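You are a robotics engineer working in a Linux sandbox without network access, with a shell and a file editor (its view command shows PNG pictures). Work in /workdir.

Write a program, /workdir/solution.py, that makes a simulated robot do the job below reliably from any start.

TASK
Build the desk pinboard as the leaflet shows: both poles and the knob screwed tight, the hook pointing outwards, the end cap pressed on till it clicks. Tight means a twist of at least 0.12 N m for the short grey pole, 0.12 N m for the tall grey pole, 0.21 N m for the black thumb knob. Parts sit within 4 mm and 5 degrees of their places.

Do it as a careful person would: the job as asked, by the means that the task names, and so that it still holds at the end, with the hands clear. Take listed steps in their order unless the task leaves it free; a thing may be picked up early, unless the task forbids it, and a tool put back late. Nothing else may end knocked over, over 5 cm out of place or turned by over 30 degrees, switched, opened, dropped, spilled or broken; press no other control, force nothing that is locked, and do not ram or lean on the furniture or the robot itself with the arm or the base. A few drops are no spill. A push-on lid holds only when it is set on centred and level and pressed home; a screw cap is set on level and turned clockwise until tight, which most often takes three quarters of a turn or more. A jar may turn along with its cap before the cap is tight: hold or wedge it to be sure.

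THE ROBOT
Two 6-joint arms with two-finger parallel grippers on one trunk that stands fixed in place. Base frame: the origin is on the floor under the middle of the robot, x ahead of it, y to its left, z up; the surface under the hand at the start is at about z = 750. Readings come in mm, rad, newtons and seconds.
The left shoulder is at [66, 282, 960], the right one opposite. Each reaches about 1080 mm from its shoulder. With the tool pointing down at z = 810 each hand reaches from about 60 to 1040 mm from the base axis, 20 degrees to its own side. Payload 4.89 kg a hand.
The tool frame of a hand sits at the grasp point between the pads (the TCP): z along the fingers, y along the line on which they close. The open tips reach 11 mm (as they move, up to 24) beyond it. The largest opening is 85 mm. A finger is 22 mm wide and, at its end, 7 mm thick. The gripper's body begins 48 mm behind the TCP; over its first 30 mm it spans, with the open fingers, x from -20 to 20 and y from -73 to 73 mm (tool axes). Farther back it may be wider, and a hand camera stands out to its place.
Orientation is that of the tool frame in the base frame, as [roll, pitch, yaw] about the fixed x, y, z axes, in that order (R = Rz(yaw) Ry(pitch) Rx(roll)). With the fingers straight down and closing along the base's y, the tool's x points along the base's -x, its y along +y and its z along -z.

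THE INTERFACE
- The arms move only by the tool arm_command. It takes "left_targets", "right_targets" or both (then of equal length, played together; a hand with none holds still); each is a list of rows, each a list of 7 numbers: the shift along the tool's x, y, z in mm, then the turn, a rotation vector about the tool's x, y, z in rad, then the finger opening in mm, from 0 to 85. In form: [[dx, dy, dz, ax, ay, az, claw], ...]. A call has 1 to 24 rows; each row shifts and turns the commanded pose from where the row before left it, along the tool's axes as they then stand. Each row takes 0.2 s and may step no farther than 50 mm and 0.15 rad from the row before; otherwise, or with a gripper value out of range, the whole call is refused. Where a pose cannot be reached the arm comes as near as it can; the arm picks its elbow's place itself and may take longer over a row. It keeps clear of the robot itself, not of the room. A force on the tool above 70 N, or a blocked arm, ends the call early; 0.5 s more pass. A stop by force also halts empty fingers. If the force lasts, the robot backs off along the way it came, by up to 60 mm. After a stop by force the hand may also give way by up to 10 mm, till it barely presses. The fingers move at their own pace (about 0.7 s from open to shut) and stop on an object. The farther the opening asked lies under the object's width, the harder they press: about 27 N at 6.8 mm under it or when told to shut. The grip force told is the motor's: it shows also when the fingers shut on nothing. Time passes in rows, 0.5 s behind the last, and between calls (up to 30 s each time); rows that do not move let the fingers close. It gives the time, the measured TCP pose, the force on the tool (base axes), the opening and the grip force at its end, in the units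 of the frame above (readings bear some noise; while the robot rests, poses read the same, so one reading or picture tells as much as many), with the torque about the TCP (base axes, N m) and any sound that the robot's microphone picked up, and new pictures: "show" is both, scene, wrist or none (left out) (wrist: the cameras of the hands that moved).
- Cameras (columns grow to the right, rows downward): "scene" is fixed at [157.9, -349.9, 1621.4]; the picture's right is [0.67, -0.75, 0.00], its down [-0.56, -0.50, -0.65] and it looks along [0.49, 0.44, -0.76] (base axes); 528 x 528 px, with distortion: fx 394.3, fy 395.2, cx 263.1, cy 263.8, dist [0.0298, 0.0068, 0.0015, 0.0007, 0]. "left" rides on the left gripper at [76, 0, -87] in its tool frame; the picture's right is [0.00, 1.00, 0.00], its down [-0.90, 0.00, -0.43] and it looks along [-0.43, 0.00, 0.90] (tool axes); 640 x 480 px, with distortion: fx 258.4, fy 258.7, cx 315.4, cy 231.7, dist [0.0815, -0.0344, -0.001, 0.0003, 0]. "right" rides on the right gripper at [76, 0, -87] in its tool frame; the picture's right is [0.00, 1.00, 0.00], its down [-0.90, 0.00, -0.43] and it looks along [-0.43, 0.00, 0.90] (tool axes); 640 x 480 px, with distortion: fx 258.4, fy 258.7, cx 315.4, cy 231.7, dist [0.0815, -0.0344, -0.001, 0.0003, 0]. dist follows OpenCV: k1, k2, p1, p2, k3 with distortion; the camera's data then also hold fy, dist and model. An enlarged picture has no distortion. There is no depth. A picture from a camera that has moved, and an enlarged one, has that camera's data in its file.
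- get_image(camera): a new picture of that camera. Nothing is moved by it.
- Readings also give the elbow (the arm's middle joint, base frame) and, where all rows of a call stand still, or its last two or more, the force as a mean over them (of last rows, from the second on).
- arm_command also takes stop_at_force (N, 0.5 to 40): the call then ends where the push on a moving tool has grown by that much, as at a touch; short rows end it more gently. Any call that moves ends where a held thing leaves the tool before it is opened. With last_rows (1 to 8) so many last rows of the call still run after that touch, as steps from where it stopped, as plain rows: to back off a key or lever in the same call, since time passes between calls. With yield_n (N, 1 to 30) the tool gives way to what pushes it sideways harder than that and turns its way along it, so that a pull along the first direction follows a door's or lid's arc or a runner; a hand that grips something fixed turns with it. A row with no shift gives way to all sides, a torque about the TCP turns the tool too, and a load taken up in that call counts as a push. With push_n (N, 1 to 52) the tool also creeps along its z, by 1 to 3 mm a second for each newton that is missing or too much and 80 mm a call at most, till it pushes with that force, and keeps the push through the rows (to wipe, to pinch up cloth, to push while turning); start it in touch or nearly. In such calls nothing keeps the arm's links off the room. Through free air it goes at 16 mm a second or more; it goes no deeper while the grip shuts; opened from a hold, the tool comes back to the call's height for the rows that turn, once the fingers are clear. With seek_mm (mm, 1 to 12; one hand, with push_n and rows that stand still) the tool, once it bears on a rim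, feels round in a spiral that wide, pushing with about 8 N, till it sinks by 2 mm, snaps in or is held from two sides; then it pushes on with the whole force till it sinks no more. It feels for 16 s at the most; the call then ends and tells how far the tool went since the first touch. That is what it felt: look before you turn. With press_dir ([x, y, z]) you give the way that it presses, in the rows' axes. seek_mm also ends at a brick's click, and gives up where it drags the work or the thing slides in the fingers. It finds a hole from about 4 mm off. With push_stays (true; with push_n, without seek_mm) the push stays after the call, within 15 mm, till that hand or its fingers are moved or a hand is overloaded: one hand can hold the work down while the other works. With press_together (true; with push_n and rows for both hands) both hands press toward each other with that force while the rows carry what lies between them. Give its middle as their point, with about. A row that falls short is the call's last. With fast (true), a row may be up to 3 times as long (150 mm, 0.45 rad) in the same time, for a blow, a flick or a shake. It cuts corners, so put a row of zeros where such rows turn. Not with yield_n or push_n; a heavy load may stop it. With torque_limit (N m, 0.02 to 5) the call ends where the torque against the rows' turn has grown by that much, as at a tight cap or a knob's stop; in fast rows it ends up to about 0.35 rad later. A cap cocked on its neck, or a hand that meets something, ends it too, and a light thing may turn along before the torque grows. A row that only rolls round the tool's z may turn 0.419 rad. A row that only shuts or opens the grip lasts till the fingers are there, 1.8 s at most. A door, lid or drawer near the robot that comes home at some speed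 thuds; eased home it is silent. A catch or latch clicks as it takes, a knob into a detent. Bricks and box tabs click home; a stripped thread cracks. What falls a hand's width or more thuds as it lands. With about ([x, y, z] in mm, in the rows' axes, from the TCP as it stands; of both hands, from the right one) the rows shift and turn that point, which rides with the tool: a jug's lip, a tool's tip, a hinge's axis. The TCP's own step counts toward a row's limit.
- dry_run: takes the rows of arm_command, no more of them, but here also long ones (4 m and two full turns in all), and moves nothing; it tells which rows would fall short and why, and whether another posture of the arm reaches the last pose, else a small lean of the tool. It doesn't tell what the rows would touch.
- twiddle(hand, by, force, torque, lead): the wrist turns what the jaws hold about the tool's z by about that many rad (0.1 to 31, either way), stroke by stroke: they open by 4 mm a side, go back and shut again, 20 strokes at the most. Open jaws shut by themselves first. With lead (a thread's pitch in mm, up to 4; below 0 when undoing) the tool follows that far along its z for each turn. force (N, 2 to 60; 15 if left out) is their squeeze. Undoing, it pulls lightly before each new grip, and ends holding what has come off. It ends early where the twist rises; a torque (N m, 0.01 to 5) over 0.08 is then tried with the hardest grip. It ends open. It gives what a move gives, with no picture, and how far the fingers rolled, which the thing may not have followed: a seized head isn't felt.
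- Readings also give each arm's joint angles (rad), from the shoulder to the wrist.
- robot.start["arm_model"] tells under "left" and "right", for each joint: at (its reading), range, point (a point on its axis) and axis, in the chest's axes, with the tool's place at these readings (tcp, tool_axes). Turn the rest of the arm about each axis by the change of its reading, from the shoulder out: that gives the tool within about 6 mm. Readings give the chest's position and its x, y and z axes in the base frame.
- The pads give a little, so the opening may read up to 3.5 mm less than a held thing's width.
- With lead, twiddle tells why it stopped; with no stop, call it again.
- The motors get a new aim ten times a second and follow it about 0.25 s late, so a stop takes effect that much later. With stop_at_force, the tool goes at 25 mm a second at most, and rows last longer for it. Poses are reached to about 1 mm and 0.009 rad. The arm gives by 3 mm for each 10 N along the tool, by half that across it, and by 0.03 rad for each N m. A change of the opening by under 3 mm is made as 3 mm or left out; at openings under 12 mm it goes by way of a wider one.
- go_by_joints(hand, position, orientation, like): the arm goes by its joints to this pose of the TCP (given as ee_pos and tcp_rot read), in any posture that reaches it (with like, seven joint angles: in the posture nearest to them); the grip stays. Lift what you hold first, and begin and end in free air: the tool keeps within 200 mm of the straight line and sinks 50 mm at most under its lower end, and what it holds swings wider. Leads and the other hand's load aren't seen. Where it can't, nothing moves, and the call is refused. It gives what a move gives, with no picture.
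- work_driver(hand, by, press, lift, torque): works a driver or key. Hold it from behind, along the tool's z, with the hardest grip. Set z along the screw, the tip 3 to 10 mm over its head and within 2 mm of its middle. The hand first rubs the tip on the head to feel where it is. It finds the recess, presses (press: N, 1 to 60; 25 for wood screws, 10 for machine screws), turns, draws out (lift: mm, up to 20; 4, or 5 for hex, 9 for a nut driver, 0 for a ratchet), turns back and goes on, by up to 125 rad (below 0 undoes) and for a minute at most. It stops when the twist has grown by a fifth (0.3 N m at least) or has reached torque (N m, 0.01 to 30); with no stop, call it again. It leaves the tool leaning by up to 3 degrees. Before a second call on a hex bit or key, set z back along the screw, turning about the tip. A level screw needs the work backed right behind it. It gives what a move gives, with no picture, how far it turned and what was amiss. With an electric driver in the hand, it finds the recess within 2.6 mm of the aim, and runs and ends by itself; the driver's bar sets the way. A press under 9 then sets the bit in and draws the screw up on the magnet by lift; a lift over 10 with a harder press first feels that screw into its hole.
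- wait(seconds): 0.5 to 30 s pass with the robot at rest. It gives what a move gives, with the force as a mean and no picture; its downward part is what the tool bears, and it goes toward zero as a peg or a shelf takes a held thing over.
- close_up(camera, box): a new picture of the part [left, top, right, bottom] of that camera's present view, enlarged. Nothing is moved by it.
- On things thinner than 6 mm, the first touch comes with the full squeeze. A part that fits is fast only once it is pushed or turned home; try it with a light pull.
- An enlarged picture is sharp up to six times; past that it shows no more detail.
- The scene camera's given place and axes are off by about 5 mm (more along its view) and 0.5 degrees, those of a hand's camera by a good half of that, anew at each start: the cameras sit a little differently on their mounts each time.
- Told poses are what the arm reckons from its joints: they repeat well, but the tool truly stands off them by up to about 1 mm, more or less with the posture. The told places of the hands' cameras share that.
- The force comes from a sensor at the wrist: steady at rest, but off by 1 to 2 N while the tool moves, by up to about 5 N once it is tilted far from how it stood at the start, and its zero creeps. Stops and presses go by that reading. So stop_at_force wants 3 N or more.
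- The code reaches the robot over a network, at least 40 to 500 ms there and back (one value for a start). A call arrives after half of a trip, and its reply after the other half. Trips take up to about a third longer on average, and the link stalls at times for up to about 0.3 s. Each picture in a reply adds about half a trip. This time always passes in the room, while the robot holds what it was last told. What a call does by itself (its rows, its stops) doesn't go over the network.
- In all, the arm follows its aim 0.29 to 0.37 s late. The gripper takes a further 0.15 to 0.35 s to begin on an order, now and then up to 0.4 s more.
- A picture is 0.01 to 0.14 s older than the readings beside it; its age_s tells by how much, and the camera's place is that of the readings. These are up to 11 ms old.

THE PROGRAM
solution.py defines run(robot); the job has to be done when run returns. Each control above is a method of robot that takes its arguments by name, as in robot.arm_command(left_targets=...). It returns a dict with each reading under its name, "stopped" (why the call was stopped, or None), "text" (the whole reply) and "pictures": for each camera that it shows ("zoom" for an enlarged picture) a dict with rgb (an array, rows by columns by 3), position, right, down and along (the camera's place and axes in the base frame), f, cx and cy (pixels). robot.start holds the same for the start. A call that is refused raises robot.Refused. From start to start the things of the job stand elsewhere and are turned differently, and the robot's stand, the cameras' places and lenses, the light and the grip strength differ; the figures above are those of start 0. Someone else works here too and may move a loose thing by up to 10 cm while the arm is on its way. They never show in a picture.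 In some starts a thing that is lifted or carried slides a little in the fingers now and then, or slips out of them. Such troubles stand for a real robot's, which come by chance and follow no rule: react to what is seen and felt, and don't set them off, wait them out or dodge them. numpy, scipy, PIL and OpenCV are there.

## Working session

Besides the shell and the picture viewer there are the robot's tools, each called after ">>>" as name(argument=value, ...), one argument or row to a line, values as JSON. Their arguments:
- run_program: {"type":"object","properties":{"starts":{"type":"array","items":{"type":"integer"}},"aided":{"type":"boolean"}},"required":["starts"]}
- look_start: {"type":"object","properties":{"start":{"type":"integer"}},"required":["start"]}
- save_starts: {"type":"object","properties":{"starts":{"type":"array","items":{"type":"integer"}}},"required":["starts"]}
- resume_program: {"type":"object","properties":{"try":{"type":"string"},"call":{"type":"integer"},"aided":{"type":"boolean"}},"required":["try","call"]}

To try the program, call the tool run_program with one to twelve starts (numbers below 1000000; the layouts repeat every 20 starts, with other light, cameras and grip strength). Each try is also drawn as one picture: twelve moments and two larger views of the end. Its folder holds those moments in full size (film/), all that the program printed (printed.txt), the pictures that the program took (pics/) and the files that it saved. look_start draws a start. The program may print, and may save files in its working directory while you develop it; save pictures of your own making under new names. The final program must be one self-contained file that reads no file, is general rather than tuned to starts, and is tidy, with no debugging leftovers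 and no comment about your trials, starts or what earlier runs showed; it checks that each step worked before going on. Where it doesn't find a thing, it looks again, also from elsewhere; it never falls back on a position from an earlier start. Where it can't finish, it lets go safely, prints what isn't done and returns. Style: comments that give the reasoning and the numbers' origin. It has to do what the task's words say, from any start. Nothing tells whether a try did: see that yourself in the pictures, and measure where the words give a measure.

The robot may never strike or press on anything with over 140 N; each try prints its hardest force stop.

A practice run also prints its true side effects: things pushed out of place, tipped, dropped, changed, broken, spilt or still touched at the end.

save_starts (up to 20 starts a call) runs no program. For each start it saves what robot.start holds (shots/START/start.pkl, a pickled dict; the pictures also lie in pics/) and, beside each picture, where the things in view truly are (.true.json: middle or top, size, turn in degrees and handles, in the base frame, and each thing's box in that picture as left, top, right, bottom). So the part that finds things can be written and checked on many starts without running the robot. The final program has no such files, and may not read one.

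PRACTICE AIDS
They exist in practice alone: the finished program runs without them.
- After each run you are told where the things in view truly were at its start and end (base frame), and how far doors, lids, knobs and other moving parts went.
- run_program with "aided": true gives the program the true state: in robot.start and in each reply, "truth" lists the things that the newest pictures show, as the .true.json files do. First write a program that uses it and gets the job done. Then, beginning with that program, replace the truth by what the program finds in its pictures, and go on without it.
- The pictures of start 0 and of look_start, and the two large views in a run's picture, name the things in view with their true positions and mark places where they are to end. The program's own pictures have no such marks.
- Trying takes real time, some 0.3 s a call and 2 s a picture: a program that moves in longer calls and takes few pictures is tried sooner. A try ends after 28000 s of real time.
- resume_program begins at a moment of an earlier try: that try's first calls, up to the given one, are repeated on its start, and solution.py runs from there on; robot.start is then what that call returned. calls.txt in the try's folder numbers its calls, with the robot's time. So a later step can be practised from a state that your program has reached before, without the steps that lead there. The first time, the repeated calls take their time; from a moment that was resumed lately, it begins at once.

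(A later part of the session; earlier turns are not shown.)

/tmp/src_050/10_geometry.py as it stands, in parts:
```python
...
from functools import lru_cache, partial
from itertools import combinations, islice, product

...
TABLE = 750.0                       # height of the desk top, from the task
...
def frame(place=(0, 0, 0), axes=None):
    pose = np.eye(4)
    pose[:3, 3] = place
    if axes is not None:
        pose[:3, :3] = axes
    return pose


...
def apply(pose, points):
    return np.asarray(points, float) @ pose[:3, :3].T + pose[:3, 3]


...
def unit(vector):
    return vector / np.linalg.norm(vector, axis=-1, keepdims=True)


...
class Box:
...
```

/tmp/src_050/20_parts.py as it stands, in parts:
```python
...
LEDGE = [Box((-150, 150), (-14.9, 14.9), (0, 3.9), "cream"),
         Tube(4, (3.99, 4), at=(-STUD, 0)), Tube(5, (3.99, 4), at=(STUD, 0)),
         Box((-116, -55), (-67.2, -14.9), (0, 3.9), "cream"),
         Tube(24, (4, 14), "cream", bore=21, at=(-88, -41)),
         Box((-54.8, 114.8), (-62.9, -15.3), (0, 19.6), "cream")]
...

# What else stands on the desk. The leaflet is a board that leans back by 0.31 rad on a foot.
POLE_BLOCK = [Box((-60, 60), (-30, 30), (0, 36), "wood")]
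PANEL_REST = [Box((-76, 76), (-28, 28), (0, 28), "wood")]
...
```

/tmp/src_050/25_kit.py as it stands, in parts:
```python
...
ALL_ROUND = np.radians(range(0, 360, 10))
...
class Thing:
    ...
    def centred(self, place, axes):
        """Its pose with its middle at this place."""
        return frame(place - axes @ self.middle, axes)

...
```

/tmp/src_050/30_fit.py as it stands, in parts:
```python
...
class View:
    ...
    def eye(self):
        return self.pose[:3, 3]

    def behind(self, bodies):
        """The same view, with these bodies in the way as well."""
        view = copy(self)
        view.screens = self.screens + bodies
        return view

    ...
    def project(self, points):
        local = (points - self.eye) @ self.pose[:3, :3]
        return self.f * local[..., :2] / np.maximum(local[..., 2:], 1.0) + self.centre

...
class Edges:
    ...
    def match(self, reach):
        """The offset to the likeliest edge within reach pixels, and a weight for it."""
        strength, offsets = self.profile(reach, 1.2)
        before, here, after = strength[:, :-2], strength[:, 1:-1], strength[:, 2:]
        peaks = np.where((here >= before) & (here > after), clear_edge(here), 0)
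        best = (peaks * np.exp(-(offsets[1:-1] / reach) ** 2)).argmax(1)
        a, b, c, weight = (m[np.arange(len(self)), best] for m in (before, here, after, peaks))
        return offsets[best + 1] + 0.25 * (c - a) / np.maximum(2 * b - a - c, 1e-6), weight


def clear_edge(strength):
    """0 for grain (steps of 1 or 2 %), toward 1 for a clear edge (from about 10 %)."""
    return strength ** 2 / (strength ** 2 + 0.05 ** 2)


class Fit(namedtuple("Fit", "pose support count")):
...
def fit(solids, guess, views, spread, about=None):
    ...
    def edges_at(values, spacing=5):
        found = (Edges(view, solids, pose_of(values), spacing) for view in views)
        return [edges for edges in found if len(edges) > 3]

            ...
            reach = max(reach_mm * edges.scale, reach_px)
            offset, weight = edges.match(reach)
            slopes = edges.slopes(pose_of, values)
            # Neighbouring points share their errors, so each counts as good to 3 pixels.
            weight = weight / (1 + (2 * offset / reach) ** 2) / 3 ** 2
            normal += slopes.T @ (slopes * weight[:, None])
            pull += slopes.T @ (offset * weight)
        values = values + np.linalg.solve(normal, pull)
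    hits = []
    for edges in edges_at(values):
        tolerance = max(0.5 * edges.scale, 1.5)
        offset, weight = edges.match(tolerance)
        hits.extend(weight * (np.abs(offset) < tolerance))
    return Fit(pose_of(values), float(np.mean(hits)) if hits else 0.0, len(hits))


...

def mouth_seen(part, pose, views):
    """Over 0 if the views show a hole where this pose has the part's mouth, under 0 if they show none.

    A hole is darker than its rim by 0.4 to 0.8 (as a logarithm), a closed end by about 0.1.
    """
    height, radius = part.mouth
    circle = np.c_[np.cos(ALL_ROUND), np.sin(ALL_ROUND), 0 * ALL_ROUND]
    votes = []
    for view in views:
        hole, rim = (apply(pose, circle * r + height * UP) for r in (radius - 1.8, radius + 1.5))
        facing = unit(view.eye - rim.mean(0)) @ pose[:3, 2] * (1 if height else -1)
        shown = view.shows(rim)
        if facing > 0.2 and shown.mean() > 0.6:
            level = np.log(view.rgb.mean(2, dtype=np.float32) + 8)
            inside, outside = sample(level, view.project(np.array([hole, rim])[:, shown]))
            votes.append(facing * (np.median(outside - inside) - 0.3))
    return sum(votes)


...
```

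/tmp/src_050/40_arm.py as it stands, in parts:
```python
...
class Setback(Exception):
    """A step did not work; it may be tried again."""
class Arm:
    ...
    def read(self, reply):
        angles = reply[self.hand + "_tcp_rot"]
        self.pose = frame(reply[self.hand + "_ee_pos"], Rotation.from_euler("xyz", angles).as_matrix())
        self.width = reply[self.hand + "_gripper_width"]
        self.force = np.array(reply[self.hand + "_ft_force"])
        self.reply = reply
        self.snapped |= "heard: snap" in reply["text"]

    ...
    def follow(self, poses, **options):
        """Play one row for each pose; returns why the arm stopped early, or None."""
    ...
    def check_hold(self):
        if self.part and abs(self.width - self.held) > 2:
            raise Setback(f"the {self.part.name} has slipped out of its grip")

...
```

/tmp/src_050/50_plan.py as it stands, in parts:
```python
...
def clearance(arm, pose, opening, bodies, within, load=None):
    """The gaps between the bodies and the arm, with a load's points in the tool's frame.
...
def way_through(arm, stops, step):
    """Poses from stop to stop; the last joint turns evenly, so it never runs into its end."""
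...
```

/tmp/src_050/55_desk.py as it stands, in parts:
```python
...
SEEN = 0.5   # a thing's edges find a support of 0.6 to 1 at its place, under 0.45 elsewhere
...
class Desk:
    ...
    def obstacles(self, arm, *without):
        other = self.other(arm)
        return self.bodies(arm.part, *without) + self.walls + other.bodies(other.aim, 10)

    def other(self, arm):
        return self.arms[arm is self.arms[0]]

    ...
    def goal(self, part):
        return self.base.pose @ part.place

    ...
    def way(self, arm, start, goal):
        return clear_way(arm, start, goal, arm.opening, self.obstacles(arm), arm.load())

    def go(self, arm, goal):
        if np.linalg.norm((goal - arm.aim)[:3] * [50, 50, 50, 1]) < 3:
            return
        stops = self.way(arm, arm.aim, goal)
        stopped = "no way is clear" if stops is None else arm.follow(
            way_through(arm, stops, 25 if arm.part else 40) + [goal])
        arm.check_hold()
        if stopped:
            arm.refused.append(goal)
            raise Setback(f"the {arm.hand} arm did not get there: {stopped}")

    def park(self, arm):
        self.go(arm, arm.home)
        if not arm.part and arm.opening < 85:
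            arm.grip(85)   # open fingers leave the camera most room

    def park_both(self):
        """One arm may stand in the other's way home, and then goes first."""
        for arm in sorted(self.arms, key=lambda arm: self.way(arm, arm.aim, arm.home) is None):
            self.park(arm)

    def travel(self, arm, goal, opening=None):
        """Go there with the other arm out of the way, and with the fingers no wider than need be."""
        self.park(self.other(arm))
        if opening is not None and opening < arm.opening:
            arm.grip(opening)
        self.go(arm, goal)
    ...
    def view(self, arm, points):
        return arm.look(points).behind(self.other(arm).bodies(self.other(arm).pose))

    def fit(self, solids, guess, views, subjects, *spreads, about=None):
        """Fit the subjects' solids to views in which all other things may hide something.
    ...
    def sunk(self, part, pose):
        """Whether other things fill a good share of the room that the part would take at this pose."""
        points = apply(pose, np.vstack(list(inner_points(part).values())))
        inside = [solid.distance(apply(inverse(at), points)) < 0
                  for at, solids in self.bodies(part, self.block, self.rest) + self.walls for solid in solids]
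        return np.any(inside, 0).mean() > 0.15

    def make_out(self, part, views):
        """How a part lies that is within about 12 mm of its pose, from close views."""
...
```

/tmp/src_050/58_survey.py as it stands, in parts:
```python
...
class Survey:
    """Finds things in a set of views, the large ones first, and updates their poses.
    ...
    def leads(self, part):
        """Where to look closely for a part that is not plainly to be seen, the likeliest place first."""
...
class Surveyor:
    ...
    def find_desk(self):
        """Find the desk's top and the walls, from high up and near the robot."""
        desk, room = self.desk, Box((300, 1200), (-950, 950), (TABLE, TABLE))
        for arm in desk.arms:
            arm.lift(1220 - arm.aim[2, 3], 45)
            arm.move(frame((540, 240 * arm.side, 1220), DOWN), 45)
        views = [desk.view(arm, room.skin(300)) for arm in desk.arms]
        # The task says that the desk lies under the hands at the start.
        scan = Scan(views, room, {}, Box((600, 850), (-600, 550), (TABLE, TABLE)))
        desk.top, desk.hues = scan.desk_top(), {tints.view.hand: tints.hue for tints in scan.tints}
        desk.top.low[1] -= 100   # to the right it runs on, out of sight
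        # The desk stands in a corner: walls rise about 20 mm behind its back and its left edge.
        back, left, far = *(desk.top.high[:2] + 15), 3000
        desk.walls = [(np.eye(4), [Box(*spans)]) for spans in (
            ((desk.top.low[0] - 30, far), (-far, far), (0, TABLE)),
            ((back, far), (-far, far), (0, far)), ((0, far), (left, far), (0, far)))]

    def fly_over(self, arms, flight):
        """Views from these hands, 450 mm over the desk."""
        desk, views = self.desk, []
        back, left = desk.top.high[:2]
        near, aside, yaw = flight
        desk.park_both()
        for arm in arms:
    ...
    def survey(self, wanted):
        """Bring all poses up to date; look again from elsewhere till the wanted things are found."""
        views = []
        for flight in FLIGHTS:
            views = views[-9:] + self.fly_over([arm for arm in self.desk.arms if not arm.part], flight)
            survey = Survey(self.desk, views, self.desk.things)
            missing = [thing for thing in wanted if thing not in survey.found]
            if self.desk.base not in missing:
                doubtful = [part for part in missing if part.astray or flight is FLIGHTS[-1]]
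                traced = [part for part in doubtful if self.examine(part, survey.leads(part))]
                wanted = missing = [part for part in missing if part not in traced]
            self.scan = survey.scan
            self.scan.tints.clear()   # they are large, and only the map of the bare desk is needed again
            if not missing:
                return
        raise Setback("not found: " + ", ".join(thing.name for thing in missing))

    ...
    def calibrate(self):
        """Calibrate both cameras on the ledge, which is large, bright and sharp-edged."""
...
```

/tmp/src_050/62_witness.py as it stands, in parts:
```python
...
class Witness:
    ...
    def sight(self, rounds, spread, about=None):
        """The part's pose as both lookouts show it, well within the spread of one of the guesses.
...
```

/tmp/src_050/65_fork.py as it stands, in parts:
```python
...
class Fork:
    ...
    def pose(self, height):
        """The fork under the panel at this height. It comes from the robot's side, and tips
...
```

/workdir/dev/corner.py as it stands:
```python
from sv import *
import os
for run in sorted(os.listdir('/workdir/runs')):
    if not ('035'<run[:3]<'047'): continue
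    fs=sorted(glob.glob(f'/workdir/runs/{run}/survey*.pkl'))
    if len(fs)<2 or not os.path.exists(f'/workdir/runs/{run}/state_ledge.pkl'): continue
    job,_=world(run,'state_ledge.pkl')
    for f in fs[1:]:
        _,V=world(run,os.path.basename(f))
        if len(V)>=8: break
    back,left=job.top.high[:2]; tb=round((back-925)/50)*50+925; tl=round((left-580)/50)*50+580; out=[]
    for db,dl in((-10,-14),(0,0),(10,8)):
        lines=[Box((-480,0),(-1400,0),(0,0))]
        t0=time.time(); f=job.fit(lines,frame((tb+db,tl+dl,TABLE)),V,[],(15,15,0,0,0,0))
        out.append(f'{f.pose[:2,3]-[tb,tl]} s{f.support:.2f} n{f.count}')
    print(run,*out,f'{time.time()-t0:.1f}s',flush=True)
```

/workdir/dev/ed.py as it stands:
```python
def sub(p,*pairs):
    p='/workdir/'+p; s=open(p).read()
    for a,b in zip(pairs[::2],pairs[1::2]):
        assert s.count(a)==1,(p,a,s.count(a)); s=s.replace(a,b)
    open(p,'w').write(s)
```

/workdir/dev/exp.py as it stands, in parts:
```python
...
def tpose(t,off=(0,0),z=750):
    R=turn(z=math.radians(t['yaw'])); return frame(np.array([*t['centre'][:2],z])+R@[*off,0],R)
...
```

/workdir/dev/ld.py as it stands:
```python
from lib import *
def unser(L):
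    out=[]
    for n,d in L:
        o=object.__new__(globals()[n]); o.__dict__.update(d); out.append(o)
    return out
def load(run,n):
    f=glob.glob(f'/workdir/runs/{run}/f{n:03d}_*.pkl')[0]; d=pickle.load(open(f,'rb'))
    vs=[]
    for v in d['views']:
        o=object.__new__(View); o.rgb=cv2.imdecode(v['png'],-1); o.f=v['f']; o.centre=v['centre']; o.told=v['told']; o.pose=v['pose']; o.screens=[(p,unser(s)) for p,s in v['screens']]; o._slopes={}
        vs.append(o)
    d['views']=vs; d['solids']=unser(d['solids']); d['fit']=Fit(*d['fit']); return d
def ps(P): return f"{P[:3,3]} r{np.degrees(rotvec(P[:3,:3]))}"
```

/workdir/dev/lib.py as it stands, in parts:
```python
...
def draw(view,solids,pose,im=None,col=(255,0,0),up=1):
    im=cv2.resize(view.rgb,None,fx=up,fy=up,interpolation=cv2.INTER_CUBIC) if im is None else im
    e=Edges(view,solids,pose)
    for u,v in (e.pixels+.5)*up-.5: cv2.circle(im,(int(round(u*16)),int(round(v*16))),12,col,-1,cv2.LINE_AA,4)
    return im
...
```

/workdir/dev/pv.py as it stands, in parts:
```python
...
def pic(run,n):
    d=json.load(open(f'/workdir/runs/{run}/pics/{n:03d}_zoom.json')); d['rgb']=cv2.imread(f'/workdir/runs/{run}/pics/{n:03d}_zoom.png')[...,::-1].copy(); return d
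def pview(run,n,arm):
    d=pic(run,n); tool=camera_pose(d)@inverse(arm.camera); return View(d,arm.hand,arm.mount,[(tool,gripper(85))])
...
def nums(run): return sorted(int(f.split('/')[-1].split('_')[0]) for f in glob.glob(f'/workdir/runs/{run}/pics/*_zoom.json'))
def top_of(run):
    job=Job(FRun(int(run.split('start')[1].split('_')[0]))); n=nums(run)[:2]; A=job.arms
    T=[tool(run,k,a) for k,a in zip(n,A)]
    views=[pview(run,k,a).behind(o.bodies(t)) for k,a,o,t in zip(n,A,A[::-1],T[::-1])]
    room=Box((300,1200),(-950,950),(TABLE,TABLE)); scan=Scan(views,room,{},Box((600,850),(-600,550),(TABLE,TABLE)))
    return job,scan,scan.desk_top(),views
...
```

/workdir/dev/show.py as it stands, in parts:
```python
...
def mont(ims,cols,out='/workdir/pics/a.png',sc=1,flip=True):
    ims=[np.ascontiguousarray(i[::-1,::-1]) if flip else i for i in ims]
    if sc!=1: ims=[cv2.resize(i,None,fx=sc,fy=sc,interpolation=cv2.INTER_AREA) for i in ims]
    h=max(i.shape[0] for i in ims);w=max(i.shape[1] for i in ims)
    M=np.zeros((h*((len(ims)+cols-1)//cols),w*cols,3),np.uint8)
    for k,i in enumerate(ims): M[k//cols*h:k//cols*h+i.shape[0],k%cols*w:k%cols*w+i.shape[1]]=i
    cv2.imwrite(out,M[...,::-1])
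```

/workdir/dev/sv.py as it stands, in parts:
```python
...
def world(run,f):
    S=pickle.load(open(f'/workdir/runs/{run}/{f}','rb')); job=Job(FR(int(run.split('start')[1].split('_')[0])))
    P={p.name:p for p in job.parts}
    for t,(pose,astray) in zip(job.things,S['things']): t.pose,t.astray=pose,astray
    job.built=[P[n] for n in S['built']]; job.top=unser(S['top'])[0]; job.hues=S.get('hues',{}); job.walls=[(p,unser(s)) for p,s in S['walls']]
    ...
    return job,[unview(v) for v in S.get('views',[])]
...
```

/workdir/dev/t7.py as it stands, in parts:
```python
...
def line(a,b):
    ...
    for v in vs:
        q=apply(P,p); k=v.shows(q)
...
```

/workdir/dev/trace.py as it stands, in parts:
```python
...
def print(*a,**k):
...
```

```bash
cd /workdir && PYTHONPATH=dev python - <<'E'
from ed import sub
sub('src/25_kit.py' if 'POLE_BLOCK = ' in open('src/25_kit.py').read() else 'src/20_parts.py','''# What else stands on the desk.''','''# The desk's top, from its far left corner; to the right it runs on, out of sight.
DESK_TOP = [Box((-480, 0), (-1400, 0), (0, 0))]

# What else stands on the desk.''')
sub('src/58_survey.py','''        desk.top.low[1] -= 100   # to the right it runs on, out of sight
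        # The desk stands in a corner: walls rise about 20 mm behind its back and its left edge.
        back, left, far = *(desk.top.high[:2] + 15), 3000
        desk.walls = [(np.eye(4), [Box(*spans)]) for spans in (
''','''        desk.top.low[1] -= 100   # to the right it runs on, out of sight
        self.find_walls(views)

    def find_walls(self, views):
        """The desk stands in a corner. Felt with the fingertips, walls rise 5 mm behind its back
        edge and 22 mm beyond its left one. Calibrated cameras tell these edges to 2 mm."""
        desk = self.desk
        corner = desk.fit(DESK_TOP, frame(desk.top.high), views, [], (15, 15, 0, 0, 0, 0))
        if corner.support > 0.4:
            desk.top.high = corner.pose[:3, 3]
        back, left, far = *(desk.top.high[:2] + (2, 17)), 3000
        desk.walls = [(np.eye(4), [Box(*spans)]) for spans in (
''','''            survey = Survey(self.desk, views, self.desk.things)
''','''            survey = Survey(self.desk, views, self.desk.things)
            self.find_walls(views)
''')
sub('src/55_desk.py','''        stops = self.way(arm, arm.aim, goal)
        stopped = "no way is clear" if stops is None else arm.follow(
            way_through(arm, stops, 25 if arm.part else 40) + [goal])
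        arm.check_hold()
        if stopped:
            arm.refused.append(goal)
            raise Setback(f"the {arm.hand} arm did not get there: {stopped}")
''','''        stops = self.way(arm, arm.aim, goal)
        stopped = "no way is clear" if stops is None else self.pass_along(
            arm, way_through(arm, stops, 25 if arm.part else 40) + [goal])
        arm.check_hold()
        if stopped:
            arm.refused.append(goal)
            raise Setback(f"the {arm.hand} arm did not get there: {stopped}")

    def pass_along(self, arm, poses):
        """Lead the arm through the poses; returns why it stopped early, or None.

        At full speed the robot's own force stop comes too late to keep a knock under 140 N.
        So within 20 mm of anything, the hand goes slowly and stops at a touch.
        """
        bodies, load = self.obstacles(arm), arm.load()
        for room, stretch in groupby(poses, lambda pose: (
                clearance(arm, pose, arm.opening, bodies, 25.0, load)[:-1].min() >= 20)):
            stopped = arm.follow(list(stretch), **({} if room else {"stop_at_force": 15}))
            if stopped:
                arm.aim = arm.pose
                return stopped
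        return None
''')
sub('src/10_geometry.py','combinations, islice','combinations, groupby, islice')
E
cd dev && cat > rebuild.py <<'E'
"""the state of a plain run, from its pictures: rebuild(run) -> job after the first survey"""
from pv import *
def hand_of(run,n,arms):
    return min(arms,key=lambda a:abs(pic(run,n)['position'][1]-370*a.side))
def vw(job,run,n,arm):
    o=job.other(arm); return pview(run,n,arm).behind(o.bodies(o.home))
def rebuild(run,first,cal,survey):
    job,scan,top,views=top_of(run); L,R=job.arms
    job.top,job.hues=top,{t.view.hand:t.hue for t in scan.tints}; job.top.low[1]-=100; job.surveyor.find_walls(views); print('rough',job.top.high)
    for a in job.arms: a.aim=a.pose=a.home; a.width=a.opening=85.
    ledge=job.parts[0]; Survey(job,[vw(job,run,n,L) for n in first],[ledge])
    for a,ns in zip(job.arms,cal):
        a.mount,ledge.pose,e=calibrate(LEDGE,ledge.pose,[pview(run,n,a) for n in ns],a.mount); print('cal',e,a.mount[:3,3])
    V=[vw(job,run,n,L if k<4 else R) for k,n in enumerate(survey)]
    S=Survey(job,V,job.things); job.surveyor.find_walls(V); print('fine',job.top.high,'missing',[t.name for t in job.things if t not in S.found])
    return job
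def state(job):
    ser=lambda solids:[(type(s).__name__,s.__dict__) for s in solids]
    return dict(things=[(t.pose,t.astray) for t in job.things],built=[p.name for p in job.built],top=ser([job.top]),hues=job.hues,walls=[(p,ser(s)) for p,s in job.walls],
        arms=[dict(opening=a.opening,mount=a.mount,camera=a.camera,touching=False,in_hand=None,part=None,held=None,aim=a.aim) for a in job.arms])
if __name__=='__main__':
    run=sys.argv[1]; N=nums(run); print(N[:25])
    job=rebuild(run,N[2:6],(N[6:10],N[10:14]),N[14:23])
    for p in job.parts[:int(sys.argv[2])]: p.pose=job.goal(p); job.built.append(p)
    pickle.dump(state(job),open(f'/workdir/runs/{run}/rebuilt.pkl','wb'))
E
python rebuild.py 051_start232 6; cat > tops.py <<'E'
from pv import *
import os
E=[]
for run in sorted(os.listdir('/workdir/runs')):
    if not ('047'<run[:3]<'052'): continue
    job,scan,top,views=top_of(run); job.top=top; old=top.high.copy()
    for a in job.arms: a.pose=a.aim
    f=job.fit(DESK_TOP,frame(top.high),views,[],(15,15,0,0,0,0))
    job.surveyor.find_walls(views)
    g=lambda h:np.array([(h[0]-930+25)%50-25,(h[1]-580+25)%50-25])
    E.append(g(top.high)); print(run,g(old),g(top.high),f'{f.support:.2f}',top.low[:2],flush=True)
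print(np.min(E,0),np.max(E,0))
E
python tops.py
```

```text
[6, 7, 12, 15, 17, 19, 24, 26, 30, 32, 36, 39, 43, 45, 49, 52, 54, 56, 60, 63, 65, 67, 70, 75, 94]
rough [979.68 581.7  750.  ]
cal 0.3232635679722558 [-0.78  0.22  2.3 ]
cal 0.3342222151128402 [-1.17  2.85 -3.59]
fine [980.43 579.52 750.  ] missing ['panel rest']
048_start200 [-6. -2.] [-1.43 -1.59] 0.56 [ 452. -858.]
048_start201 [ 2. -2.] [ 2.7  -0.14] 0.45 [ 356. -970.]
048_start202 [-2. -6.] [-0.94 -1.78] 0.50 [ 352. -806.]
048_start203 [-6. 10.] [-1.21 -1.96] 0.66 [ 452. -858.]
048_start204 [-6. -2.] [-1.57 -5.03] 0.49 [ 540. -970.]
048_start205 [-6. -6.] [ 1.08 -3.19] 0.57 [ 452. -858.]
049_start206 [-8. -2.] [-1.42 -0.3 ] 0.56 [ 500. -890.]
049_start207 [-6. -2.] [ 0.84 -0.95] 0.54 [ 548. -910.]
049_start210 [-6. -2.] [-2.1   1.48] 0.69 [ 452. -858.]
049_start211 [-10.  -6.] [ 1.93 -4.71] 0.43 [ 452. -862.]
049_start212 [-8. -2.] [-0.91  0.03] 0.49 [ 500. -890.]
049_start213 [ 0. -4.] [ 1.39 -3.24] 0.64 [ 504. -886.]
050_start216 [-6. -6.] [-1.72 -0.51] 0.45 [ 548. -970.]
050_start218 [-4.  6.] [  1.35 -21.19] 0.55 [ 500. -970.]
050_start226 [ -4. -14.] [-0.11 -9.88] 0.48 [ 496. -882.]
050_start230 [-2.  6.] [-2.86 23.71] 0.69 [ 448. -858.]
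050_start231 [-6. -2.] [-0.34 -5.85] 0.42 [ 444. -862.]
050_start234 [-14.  -2.] [-1.45 -4.2 ] 0.51 [ 448. -858.]
051_start221 [ -6. -10.] [-3.29 -6.61] 0.50 [ 348. -970.]
051_start223 [-2. -2.] [-0.08  2.48] 0.60 [ 452. -858.]
051_start228 [0. 0.] [-3.62  3.05] 0.43 [ 396. -826.]
051_start232 [-4. -2.] [-0.32  1.7 ] 0.55 [ 500. -886.]
051_start237 [-2. -2.] [1.09 2.63] 0.44 [ 444. -862.]
051_start239 [ -8. -10.] [-1.44 -6.27] 0.63 [ 400. -970.]
[ -3.62 -21.19] [ 2.7  23.71]
```

```bash
cd /workdir/dev && sed -i 's/for db,dl in((-10,-14),(0,0),(10,8)):/for db,dl in((-11,-17),(10,12),(5,16)):/' corner.py && python corner.py
```

```text
036_start73 [ 4.06 -2.68] s0.78 n2234 [ 4.07 -2.66] s0.78 n2234 [ 4.07 17.27] s0.71 n2266 0.7s
036_start74 [3.66 0.49] s0.57 n2226 [3.73 0.5 ] s0.54 n2226 [3.62 9.38] s0.56 n2242 0.7s
036_start75 [ 4.96 -1.13] s0.82 n2230 [ 4.96 -1.12] s0.82 n2230 [ 4.95 19.25] s0.75 n2256 0.7s
036_start77 [ 5.49 -0.75] s0.79 n2186 [ 5.5  -0.75] s0.79 n2186 [ 5.5  19.04] s0.73 n2224 0.8s
036_start91 [ 4.49 -2.24] s0.83 n2304 [ 4.49 -2.23] s0.83 n2304 [ 4.48 18.21] s0.76 n2344 0.7s
037_start106 [ 4.49 -1.32] s0.77 n2144 [ 4.5  -1.31] s0.77 n2144 [ 4.5  20.25] s0.69 n2188 0.7s
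037_start111 [ 5.55 -2.13] s0.41 n2306 [ 3.73 17.34] s0.48 n2332 [ 3.86 17.38] s0.44 n2334 0.7s
037_start112 [ 4.07 -0.92] s0.49 n2212 [ 4.09 -0.91] s0.49 n2214 [ 4.06 18.3 ] s0.42 n2250 0.7s
037_start96 [ 5.16 -0.21] s0.84 n2426 [ 5.16 -0.2 ] s0.84 n2426 [ 5.16 19.03] s0.78 n2484 0.7s
037_start98 [ 4.19 -1.43] s0.84 n2126 [ 4.2  -1.42] s0.83 n2126 [ 4.19 18.75] s0.76 n2160 0.7s
037_start99 [5.28 0.38] s0.89 n2110 [5.28 0.39] s0.89 n2110 [5.28 0.39] s0.89 n2110 0.7s
038_start120 [14.93  0.66] s0.44 n2304 [5.26 0.66] s0.69 n2232 [ 5.27 23.11] s0.63 n2284 0.7s
038_start121 [ 5.63 -1.62] s0.78 n2112 [ 5.63 -1.6 ] s0.78 n2112 [ 5.62 17.62] s0.71 n2146 0.7s
038_start122 [ 4.92 -0.78] s0.83 n2244 [ 4.92 -0.77] s0.83 n2246 [ 4.92 18.98] s0.75 n2278 0.7s
038_start123 [ 5.36 -0.91] s0.85 n2110 [5.38 8.15] s0.83 n2114 [ 5.37 19.72] s0.78 n2140 0.7s
038_start124 [ 4.76 -1.69] s0.75 n2394 [ 4.77 -1.68] s0.75 n2394 [ 4.77 17.67] s0.68 n2440 0.7s
038_start125 [ 5.48 -1.07] s0.43 n2232 [4.06 7.32] s0.48 n2260 [3.73 7.3 ] s0.56 n2256 0.7s
042_start127 [4.05 0.25] s0.64 n2376 [4.06 0.25] s0.64 n2376 [ 4.03 20.09] s0.57 n2416 0.7s
042_start128 [4.27 1.09] s0.77 n2156 [4.28 1.1 ] s0.77 n2156 [ 4.27 19.98] s0.70 n2190 0.7s
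042_start129 [ 4.37 -0.37] s0.61 n2274 [ 4.39 -0.36] s0.61 n2274 [4.36 8.12] s0.60 n2302 0.7s
042_start130 [ 3.99 -0.08] s0.84 n2214 [3.99 8.25] s0.82 n2224 [3.99 8.25] s0.82 n2224 0.7s
042_start133 [ 4.08 -1.98] s0.80 n2216 [ 4.08 -1.97] s0.80 n2216 [ 4.09 16.14] s0.72 n2252 0.7s
042_start134 [ 6.03 -2.41] s0.88 n2258 [ 6.03 -2.39] s0.88 n2258 [ 6.03 17.81] s0.81 n2296 0.7s
```

```bash
cd /workdir/dev && sed -i 's/Box((-480,0)/Box((-477,0)/; s/(15,15,0,0,0,0)/(25,25,0,0,0,0)/' corner.py && python corner.py
```

```text
036_start73 [ 1.9  -2.66] s0.83 n2226 [ 1.9  -2.66] s0.83 n2226 [ 1.89 -2.66] s0.83 n2226 0.7s
036_start74 [2.44 0.48] s0.76 n2224 [2.39 0.48] s0.76 n2222 [2.41 0.48] s0.76 n2222 0.7s
036_start75 [ 2.32 -1.12] s0.89 n2212 [ 2.32 -1.11] s0.89 n2212 [ 2.32 -1.11] s0.89 n2212 0.7s
036_start77 [ 3.08 -0.73] s0.86 n2174 [ 3.08 -0.73] s0.86 n2174 [ 3.08 -0.73] s0.86 n2174 0.7s
036_start91 [ 2.12 -2.23] s0.90 n2298 [ 2.12 -2.22] s0.90 n2298 [ 2.12 -2.22] s0.90 n2298 0.7s
037_start106 [ 2.2  -1.29] s0.89 n2144 [ 2.19 -1.29] s0.89 n2144 [ 2.19 -1.29] s0.89 n2144 0.8s
037_start111 [ 2.24 -2.16] s0.66 n2316 [ 2.28 -2.15] s0.67 n2316 [ 2.31 -2.15] s0.67 n2316 0.7s
037_start112 [ 2.06 -0.94] s0.84 n2156 [ 2.08 -0.94] s0.84 n2156 [ 2.07 -0.94] s0.84 n2156 0.8s
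037_start96 [ 2.54 -0.19] s0.90 n2420 [ 2.54 -0.19] s0.90 n2420 [ 2.54 -0.19] s0.90 n2420 0.8s
037_start98 [ 1.51 -1.41] s0.89 n2130 [ 1.51 -1.41] s0.89 n2130 [ 1.51 -1.4 ] s0.89 n2130 0.8s
037_start99 [2.72 0.38] s0.90 n2082 [2.72 0.38] s0.90 n2082 [2.72 0.38] s0.90 n2082 0.8s
038_start120 [3.19 0.68] s0.70 n2232 [3.2  0.68] s0.70 n2232 [ 3.19 23.07] s0.65 n2280 0.8s
038_start121 [ 3.39 -1.61] s0.80 n2072 [ 3.39 -1.6 ] s0.80 n2072 [ 3.39 -1.6 ] s0.80 n2072 0.7s
038_start122 [ 2.33 -0.77] s0.90 n2258 [ 2.33 -0.77] s0.90 n2258 [ 2.33 -0.77] s0.90 n2258 0.7s
038_start123 [ 2.73 -0.92] s0.90 n2098 [ 2.73 -0.92] s0.90 n2098 [ 2.73 -0.92] s0.90 n2098 0.7s
038_start124 [ 2.14 -1.68] s0.85 n2352 [ 2.14 -1.67] s0.85 n2352 [ 2.14 -1.67] s0.85 n2352 0.8s
038_start125 [ 2.69 -1.06] s0.68 n2224 [ 2.57 -1.06] s0.65 n2222 [ 2.63 -1.06] s0.66 n2222 0.7s
042_start127 [1.67 0.24] s0.87 n2376 [1.67 0.24] s0.86 n2376 [1.67 0.24] s0.86 n2376 0.7s
042_start128 [1.93 1.09] s0.86 n2124 [1.93 1.09] s0.86 n2124 [1.93 1.09] s0.86 n2124 0.7s
042_start129 [ 1.88 -0.34] s0.86 n2288 [ 1.88 -0.34] s0.86 n2288 [ 1.88 -0.34] s0.86 n2288 0.8s
042_start130 [ 1.43 -0.02] s0.88 n2218 [ 1.43 -0.02] s0.88 n2218 [ 1.43 -0.02] s0.88 n2218 0.7s
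042_start133 [ 1.4  -1.97] s0.90 n2218 [ 1.4  -1.97] s0.90 n2218 [ 1.4  -1.97] s0.90 n2218 0.7s
042_start134 [ 3.47 -2.41] s0.90 n2260 [ 3.47 -2.4 ] s0.90 n2260 [ 3.47 -2.4 ] s0.90 n2260 0.7s
```

```bash
cd /workdir && PYTHONPATH=dev python - <<'E'
from ed import sub
sub('src/25_kit.py' if 'POLE_BLOCK = ' in open('src/25_kit.py').read() else 'src/20_parts.py','Box((-480, 0), (-1400, 0), (0, 0))','Box((-477, 0), (-1400, 0), (0, 0))')
sub('src/58_survey.py','''        self.find_walls(views)

    def find_walls(self, views):
        """The desk stands in a corner. Felt with the fingertips, walls rise 5 mm behind its back
        edge and 22 mm beyond its left one. Calibrated cameras tell these edges to 2 mm."""
        desk = self.desk
        corner = desk.fit(DESK_TOP, frame(desk.top.high), views, [], (15, 15, 0, 0, 0, 0))
        if corner.support > 0.4:
            desk.top.high = corner.pose[:3, 3]
        back, left, far = *(desk.top.high[:2] + (2, 17)), 3000
        desk.walls = [(np.eye(4), [Box(*spans)]) for spans in (
            ((desk.top.low[0] - 30, far), (-far, far), (0, TABLE)),
            ((back, far), (-far, far), (0, far)), ((0, far), (left, far), (0, far)))]
''','''        self.place_walls()

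    def find_corner(self, views):
        """The colours tell the desk's edges to about 10 mm; calibrated views of them, to 2 mm."""
        corner = self.desk.fit(DESK_TOP, frame(self.desk.top.high), views, [], (25, 25, 0, 0, 0, 0))
        if corner.support > SEEN:
            self.desk.top.high = corner.pose[:3, 3]
            self.place_walls()

    def place_walls(self):
        """Walls rise 8 mm behind the desk's back edge and 22 mm beyond its left one, as measured
        with the fingertips. They are taken to be 4 mm nearer."""
        top, far = self.desk.top, 3000
        back, left = top.high[:2] + (4, 18)
        self.desk.walls = [(np.eye(4), [Box(*spans)]) for spans in (
            ((top.low[0] - 30, far), (-far, far), (0, TABLE)),
            ((back, far), (-far, far), (0, far)), ((0, far), (left, far), (0, far)))]
''','''            self.find_walls(views)
''','''            self.find_corner(views)
''')
E
cd dev && sed -i 's/job.surveyor.find_walls(views)/job.surveyor.place_walls()/; s/find_walls(V)/find_corner(V)/' rebuild.py && python rebuild.py 051_start232 6 && cat > ph.py <<'E'
from sv import *
from rebuild import *
run='051_start232'; job,_=world(run,'rebuilt.pkl'); L,R=job.arms; cap=job.parts[6]; cap.astray=True; cap.pose=None
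N=nums(run); k=N.index(465); V=[vw(job,run,n,L if i<4 else R) for i,n in enumerate(N[k:k+9])]
S=Survey(job,V,job.things); print('missing',[t.name for t in job.things if t not in S.found])
for P in S.leads(cap): print('lead',apply(P,cap.middle))
def meet(views):
    A=0;b=0
    for v in views:
        d=unit(v.pose[:3,:3]@[*((np.array([320,240])-v.centre)/v.f),1]); M=np.eye(3)-np.outer(d,d); A=A+M; b=b+M@v.eye
    return np.linalg.solve(A,b)
ims=[]
for a,b in zip(*[iter(N[k+9:k+21])]*2):
    W=[vw(job,run,n,L) for n in(a,b)]; m=meet(W); cap.pose=cap.centred(m,np.eye(3)); f=job.make_out(cap,W)
    print(a,b,m,'->',apply(f.pose,cap.middle),f.pose[:3,2],f'{f.support:.2f} n{f.count} sunk',job.sunk(cap,f.pose))
    ims+=[draw(v,cap.solids,f.pose) for v in W]
mont(ims,4,sc=.7)
E
python ph.py
```

```text
[6, 7, 12, 15, 17, 19, 24, 26, 30, 32, 36, 39, 43, 45, 49, 52, 54, 56, 60, 63, 65, 67, 70, 75, 94]
rough [976. 578. 750.]
cal 0.3232635679722558 [-0.78  0.22  2.3 ]
cal 0.3342222151128402 [-1.17  2.85 -3.59]
fine [977.81 579.53 750.  ] missing ['panel rest']
missing ['end cap', 'panel rest']
lead [970.47 291.86 811.93]
lead [961.3  166.56 830.22]
lead [973.7  247.01 808.93]
lead [970.57 208.64 813.12]
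lead [956.74 265.17 834.52]
lead [744.86 163.34 913.75]
486 488 [981.8  294.7  791.46] -> [976.87 297.24 769.49] [ 0.78 -0.    0.62] 0.52 n225 sunk True
490 492 [979.62 248.03 793.46] -> [974.51 265.26 774.56] [0.82 0.   0.58] 0.40 n283 sunk False
494 496 [959.17 168.27 827.74] -> [955.4  183.92 810.94] [0.86 0.   0.5 ] 0.36 n288 sunk False
498 500 [962.07 276.85 824.13] -> [946.52 285.23 815.39] [-0.27 -0.89  0.37] 0.09 n202 sunk False
502 504 [973.03 193.61 803.81] -> [951.64 212.04 790.19] [0.71 0.   0.71] 0.46 n233 sunk False
507 509 [743.85 164.09 910.27] -> [745.72 165.39 900.28] [-0.17  0.24  0.96] 0.52 n134 sunk True
```

View /workdir/pics/a.png

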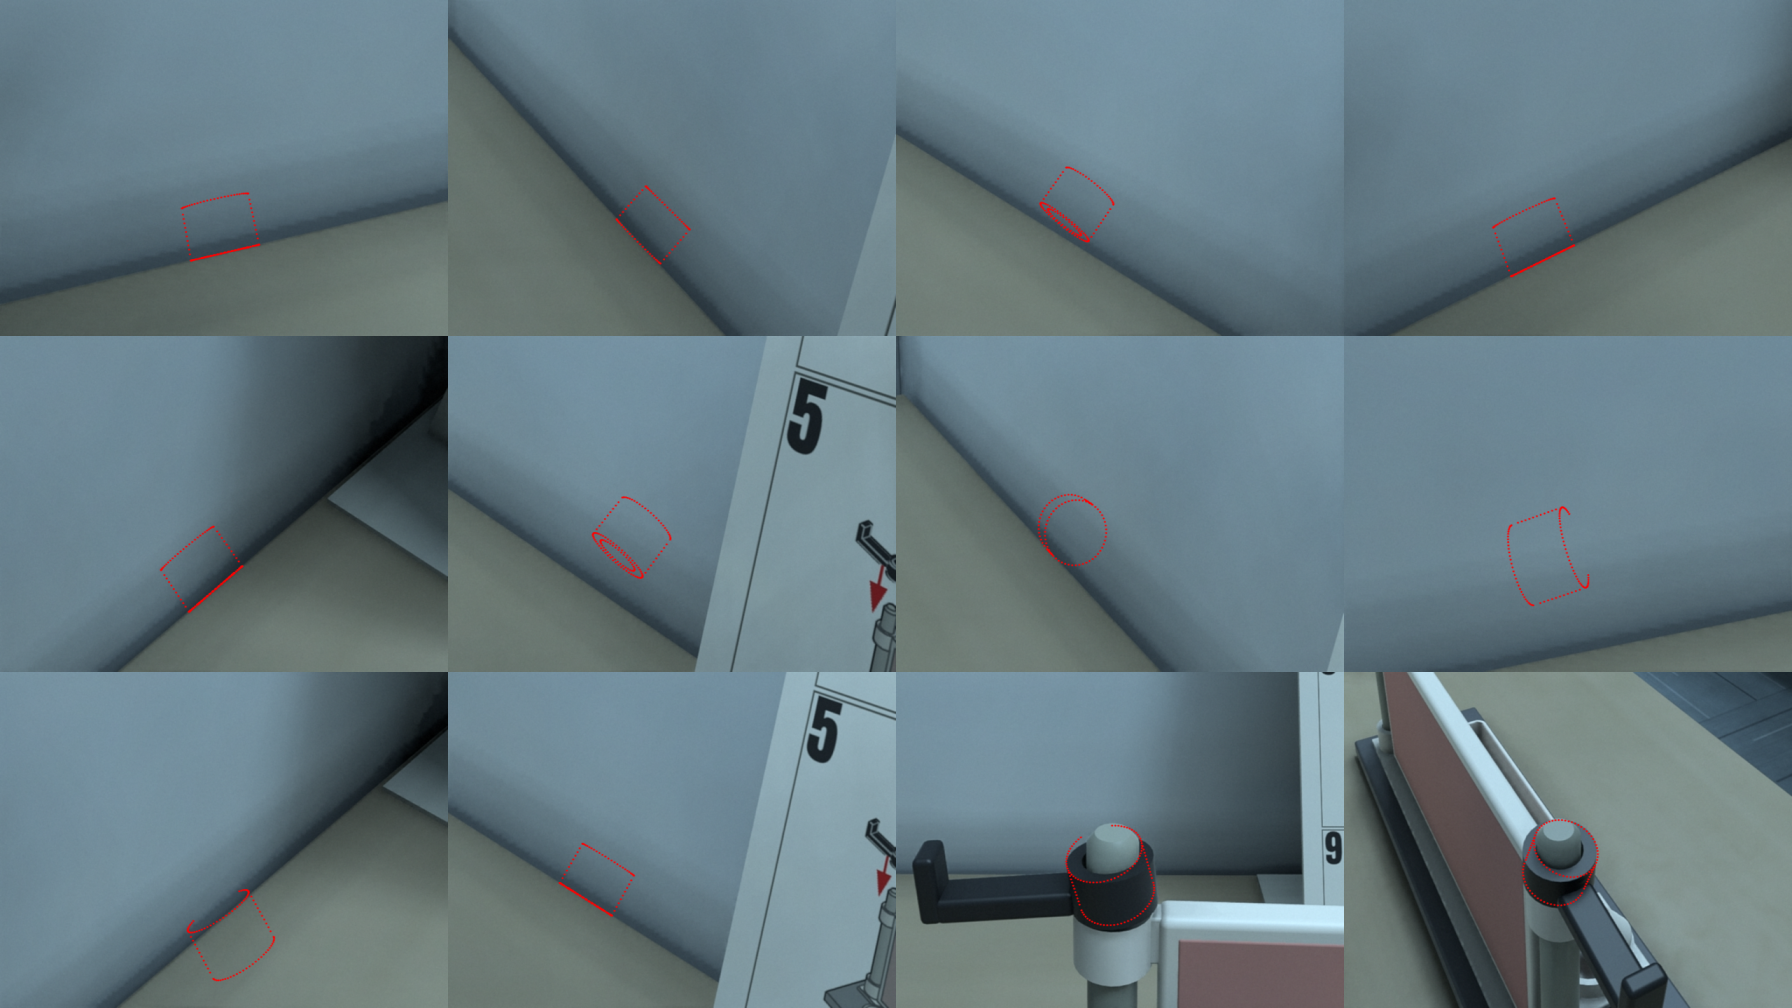

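```bash
cd /workdir && PYTHONPATH=dev python - <<'E'
from ed import sub
sub('src/30_fit.py','''        return offsets[best + 1] + 0.25 * (c - a) / np.maximum(2 * b - a - c, 1e-6), weight
''','''        return offsets[best + 1] + 0.25 * (c - a) / np.maximum(2 * b - a - c, 1e-6), weight

    def hits(self):
        """For each point 0 to 1: whether the view shows an edge right there."""
        tolerance = max(0.5 * self.scale, 1.5)
        offset, weight = self.match(tolerance)
        return weight * (np.abs(offset) < tolerance)
''','''    hits = []
    for edges in edges_at(values):
        tolerance = max(0.5 * edges.scale, 1.5)
        offset, weight = edges.match(tolerance)
        hits.extend(weight * (np.abs(offset) < tolerance))
''','''    hits = [hit for edges in edges_at(values) for hit in edges.hits()]
''','''def mouth_seen(''','''def cross_support(solids, pose, views):
    """The support of the edges that run in the worst direction, in the best view.

    A round part whose rims are seen edge-on finds half its support along any straight line.
    """
    ways = np.array([np.cos(ALL_ROUND), np.sin(ALL_ROUND)])
    supports = [0.0]
    for edges in (Edges(view, solids, pose) for view in views):
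        if len(edges) > 10:
            weights = (edges.normals @ ways) ** 2
            supports.append((edges.hits() @ weights / (weights.sum(0) + 1)).min())
    return max(supports)


def mouth_seen(''')
E
cd dev && cat > cross.py <<'E'
from ld import *
for f in sorted(glob.glob('/workdir/runs/0[34]*/f*make_out*.pkl')):
    run=f.split('/')[-2]; n=int(f.split('/')[-1][1:].split('_')[0])
    try: d=load(run,n)
    except Exception as e: continue
    F=d['fit']
    if F.support<.45: continue
    print(run,n,d.get('part'),f'sup {F.support:.2f} n{F.count} cross',*[f"{cross_support(d['solids'],F.pose,[v]):.2f}" for v in d['views']],F.pose[:3,3].round(),flush=True)
E
python cross.py > /tmp/cross.txt; wc -l /tmp/cross.txt; awk '{for(i=1;i<=NF;i++) if($i=="sup") print $(i+1), $0}' /tmp/cross.txt | sort -n | cut -d' ' -f2- | head -50;  sed -i "s/sunk',job.sunk(cap,f.pose))/sunk',job.sunk(cap,f.pose),[round(cross_support(CAP,f.pose,[v]),2) for v in W])/" ph.py; python ph.py | tail -6
```

```text
86 /tmp/cross.txt
040_start124 24 end cap sup 0.64 n205 cross 0.47 0.57 [ 681. -108.  763.]
035_start68 204 end cap sup 0.66 n120 cross 0.34 0.03 [ 642. -427.  761.]
034_start61 221 end cap sup 0.68 n208 cross 0.75 0.41 [489. -66. 751.]
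035_start70 193 end cap sup 0.69 n207 cross 0.56 0.63 [ 559. -140.  751.]
038_start124 217 end cap sup 0.69 n185 cross 0.55 0.57 [ 763. -135.  763.]
035_start70 190 end cap sup 0.70 n265 cross 0.85 0.37 [ 567. -138.  763.]
038_start124 173 end cap sup 0.70 n187 cross 0.57 0.55 [ 763. -135.  763.]
038_start124 206 end cap sup 0.70 n184 cross 0.59 0.52 [ 762. -135.  763.]
038_start124 195 end cap sup 0.71 n187 cross 0.58 0.54 [ 762. -135.  763.]
040_start124 10 end cap sup 0.71 n184 cross 0.59 0.52 [ 762. -134.  763.]
040_start124 21 end cap sup 0.72 n187 cross 0.61 0.54 [ 762. -133.  763.]
042_start127 206 hook sup 0.72 n352 cross 0.68 0.50 [733. 390. 764.]
038_start124 184 end cap sup 0.73 n184 cross 0.61 0.53 [ 763. -135.  763.]
034_start61 206 end cap sup 0.74 n318 cross 0.82 0.17 [ 451. -161.  763.]
040_start124 27 end cap sup 0.74 n201 cross 0.60 0.72 [ 673. -109.  750.]
042_start128 25 ledge sup 0.74 n716 cross 0.67 0.67 [510.  97. 750.]
034_start61 209 end cap sup 0.75 n268 cross 0.88 0.29 [441. -79. 763.]
035_start67 97 short pole sup 0.75 n881 cross 0.52 0.62 0.01 0.40 0.44 0.01 [740.  72. 768.]
035_start68 209 end cap sup 0.75 n212 cross 0.72 0.69 [ 660. -270.  750.]
042_start129 106 panel sup 0.75 n455 cross 0.67 0.56 [691. 255. 786.]
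042_start134 25 ledge sup 0.75 n748 cross 0.77 0.66 [662.  10. 779.]
035_start68 206 end cap sup 0.76 n267 cross 0.85 0.54 [ 467. -362.  763.]
042_start130 180 panel sup 0.76 n481 cross 0.82 0.62 [773. 334. 756.]
034_start64 73 short pole sup 0.77 n772 cross 0.54 0.00 0.62 0.50 0.00 0.57 [ 789. -105.  757.]
042_start127 26 ledge sup 0.78 n697 cross 0.69 0.71 [666. 130. 751.]
042_start129 120 panel sup 0.78 n452 cross 0.72 0.70 [574. 162. 763.]
035_start67 24 ledge sup 0.79 n690 cross 0.69 0.77 [667.  20. 749.]
034_start62 56 short pole sup 0.80 n1066 cross 0.75 0.76 0.58 0.42 0.73 0.32 [495. 134. 759.]
035_start66 67 short pole sup 0.81 n1208 cross 0.35 0.30 0.07 0.40 0.67 0.29 [830.  19. 761.]
035_start68 192 end cap sup 0.81 n216 cross 0.66 0.75 [ 439. -179.  750.]
036_start91 216 panel sup 0.81 n467 cross 0.81 0.71 [655. 190. 774.]
036_start91 228 panel sup 0.81 n475 cross 0.80 0.75 [655. 190. 774.]
037_start111 15 cup sup 0.81 n431 cross 0.80 0.69 [770. 328. 751.]
042_start127 203 hook sup 0.81 n375 cross 0.74 0.79 [722. 287. 764.]
042_start127 209 hook sup 0.81 n340 cross 0.74 0.86 [748. 390. 751.]
035_start66 82 short pole sup 0.82 n1181 cross 0.77 0.60 0.67 0.61 0.54 0.57 [ 832. -127.  758.]
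035_start66 97 short pole sup 0.82 n1190 cross 0.87 0.74 0.61 0.65 0.52 0.27 [ 832. -127.  758.]
035_start68 255 knob sup 0.82 n360 cross 0.80 0.69 [ 408. -350.  772.]
035_start68 258 knob sup 0.82 n273 cross 0.74 0.76 [ 664. -332.  764.]
035_start70 187 end cap sup 0.82 n331 cross 0.62 0.78 [ 555. -137.  771.]
036_start91 204 panel sup 0.82 n478 cross 0.82 0.75 [656. 189. 774.]
038_start121 244 knob sup 0.82 n302 cross 0.81 0.74 [ 597. -151.  751.]
042_start134 136 panel sup 0.82 n503 cross 0.76 0.68 [691. 315. 772.]
036_start91 192 panel sup 0.83 n458 cross 0.83 0.75 [656. 189. 774.]
037_start96 198 hook sup 0.84 n318 cross 0.73 0.85 [676. 635. 751.]
042_start130 25 ledge sup 0.84 n862 cross 0.82 0.79 [501. -13. 749.]
042_start134 148 panel sup 0.84 n487 cross 0.76 0.77 [694. 315. 763.]
042_start134 160 panel sup 0.84 n493 cross 0.75 0.78 [694. 317. 763.]
042_start134 172 panel sup 0.84 n496 cross 0.80 0.76 [703. 316. 763.]
043_start129 16 panel sup 0.84 n544 cross 0.84 0.77 [525. 129. 751.]
486 488 [981.8  294.7  791.46] -> [976.87 297.24 769.49] [ 0.78 -0.    0.62] 0.52 n225 sunk True [np.float64(0.02), np.float64(0.01)]
490 492 [979.62 248.03 793.46] -> [974.51 265.26 774.56] [0.82 0.   0.58] 0.40 n283 sunk False [np.float64(0.02), np.float64(0.02)]
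494 496 [959.17 168.27 827.74] -> [955.4  183.92 810.94] [0.86 0.   0.5 ] 0.36 n288 sunk False [np.float64(0.01), np.float64(0.01)]
498 500 [962.07 276.85 824.13] -> [946.52 285.23 815.39] [-0.27 -0.89  0.37] 0.09 n202 sunk False [np.float64(0.02), np.float64(0.01)]
502 504 [973.03 193.61 803.81] -> [951.64 212.04 790.19] [0.71 0.   0.71] 0.46 n233 sunk False [np.float64(0.04), np.float64(0.01)]
507 509 [743.85 164.09 910.27] -> [745.72 165.39 900.28] [-0.17  0.24  0.96] 0.52 n134 sunk True [np.float64(0.25), np.float64(0.39)]
```

```bash
cd /workdir/dev && python - <<'E'
from sv import *
from rebuild import *
run='051_start232'; job,_=world(run,'rebuilt.pkl'); L,R=job.arms
ims=[]
for n,a in((24,L),(26,L),(36,R)):
    v=pview(run,n,a); f=fit(LEDGE,tpose(dict(centre=[586,33],yaw=-90),(0,26)),[v],(8,8,1,0,0,.03)); print(f.support)
    inner=[Box((-54.8+2.5,114.8-2.5),(-62.9+2.5,-15.3-2.5),(19.59,19.6))]
    im=draw(v,LEDGE,f.pose,up=3); im=draw(v,inner,f.pose,im,(0,255,0),up=3); im=draw(v,[Box((-52.3,112.3),(-60.4,-17.8),(2.99,3))],f.pose,im,(0,0,255),up=3)
    c=(v.project(apply(f.pose,[60,-39,10]))*3).astype(int); x0,y0=max(c[0]-450,0),max(c[1]-450,0); crop=np.zeros((900,900,3),np.uint8); s=im[y0:y0+900,x0:x0+900]; crop[:s.shape[0],:s.shape[1]]=s; ims.append(crop)
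cv2.imwrite('/workdir/pics/a.png',np.hstack(ims[:2])[...,::-1])
E
```

```text
0.8110221191507377
0.9442792000422517
0.8406008507394718
```

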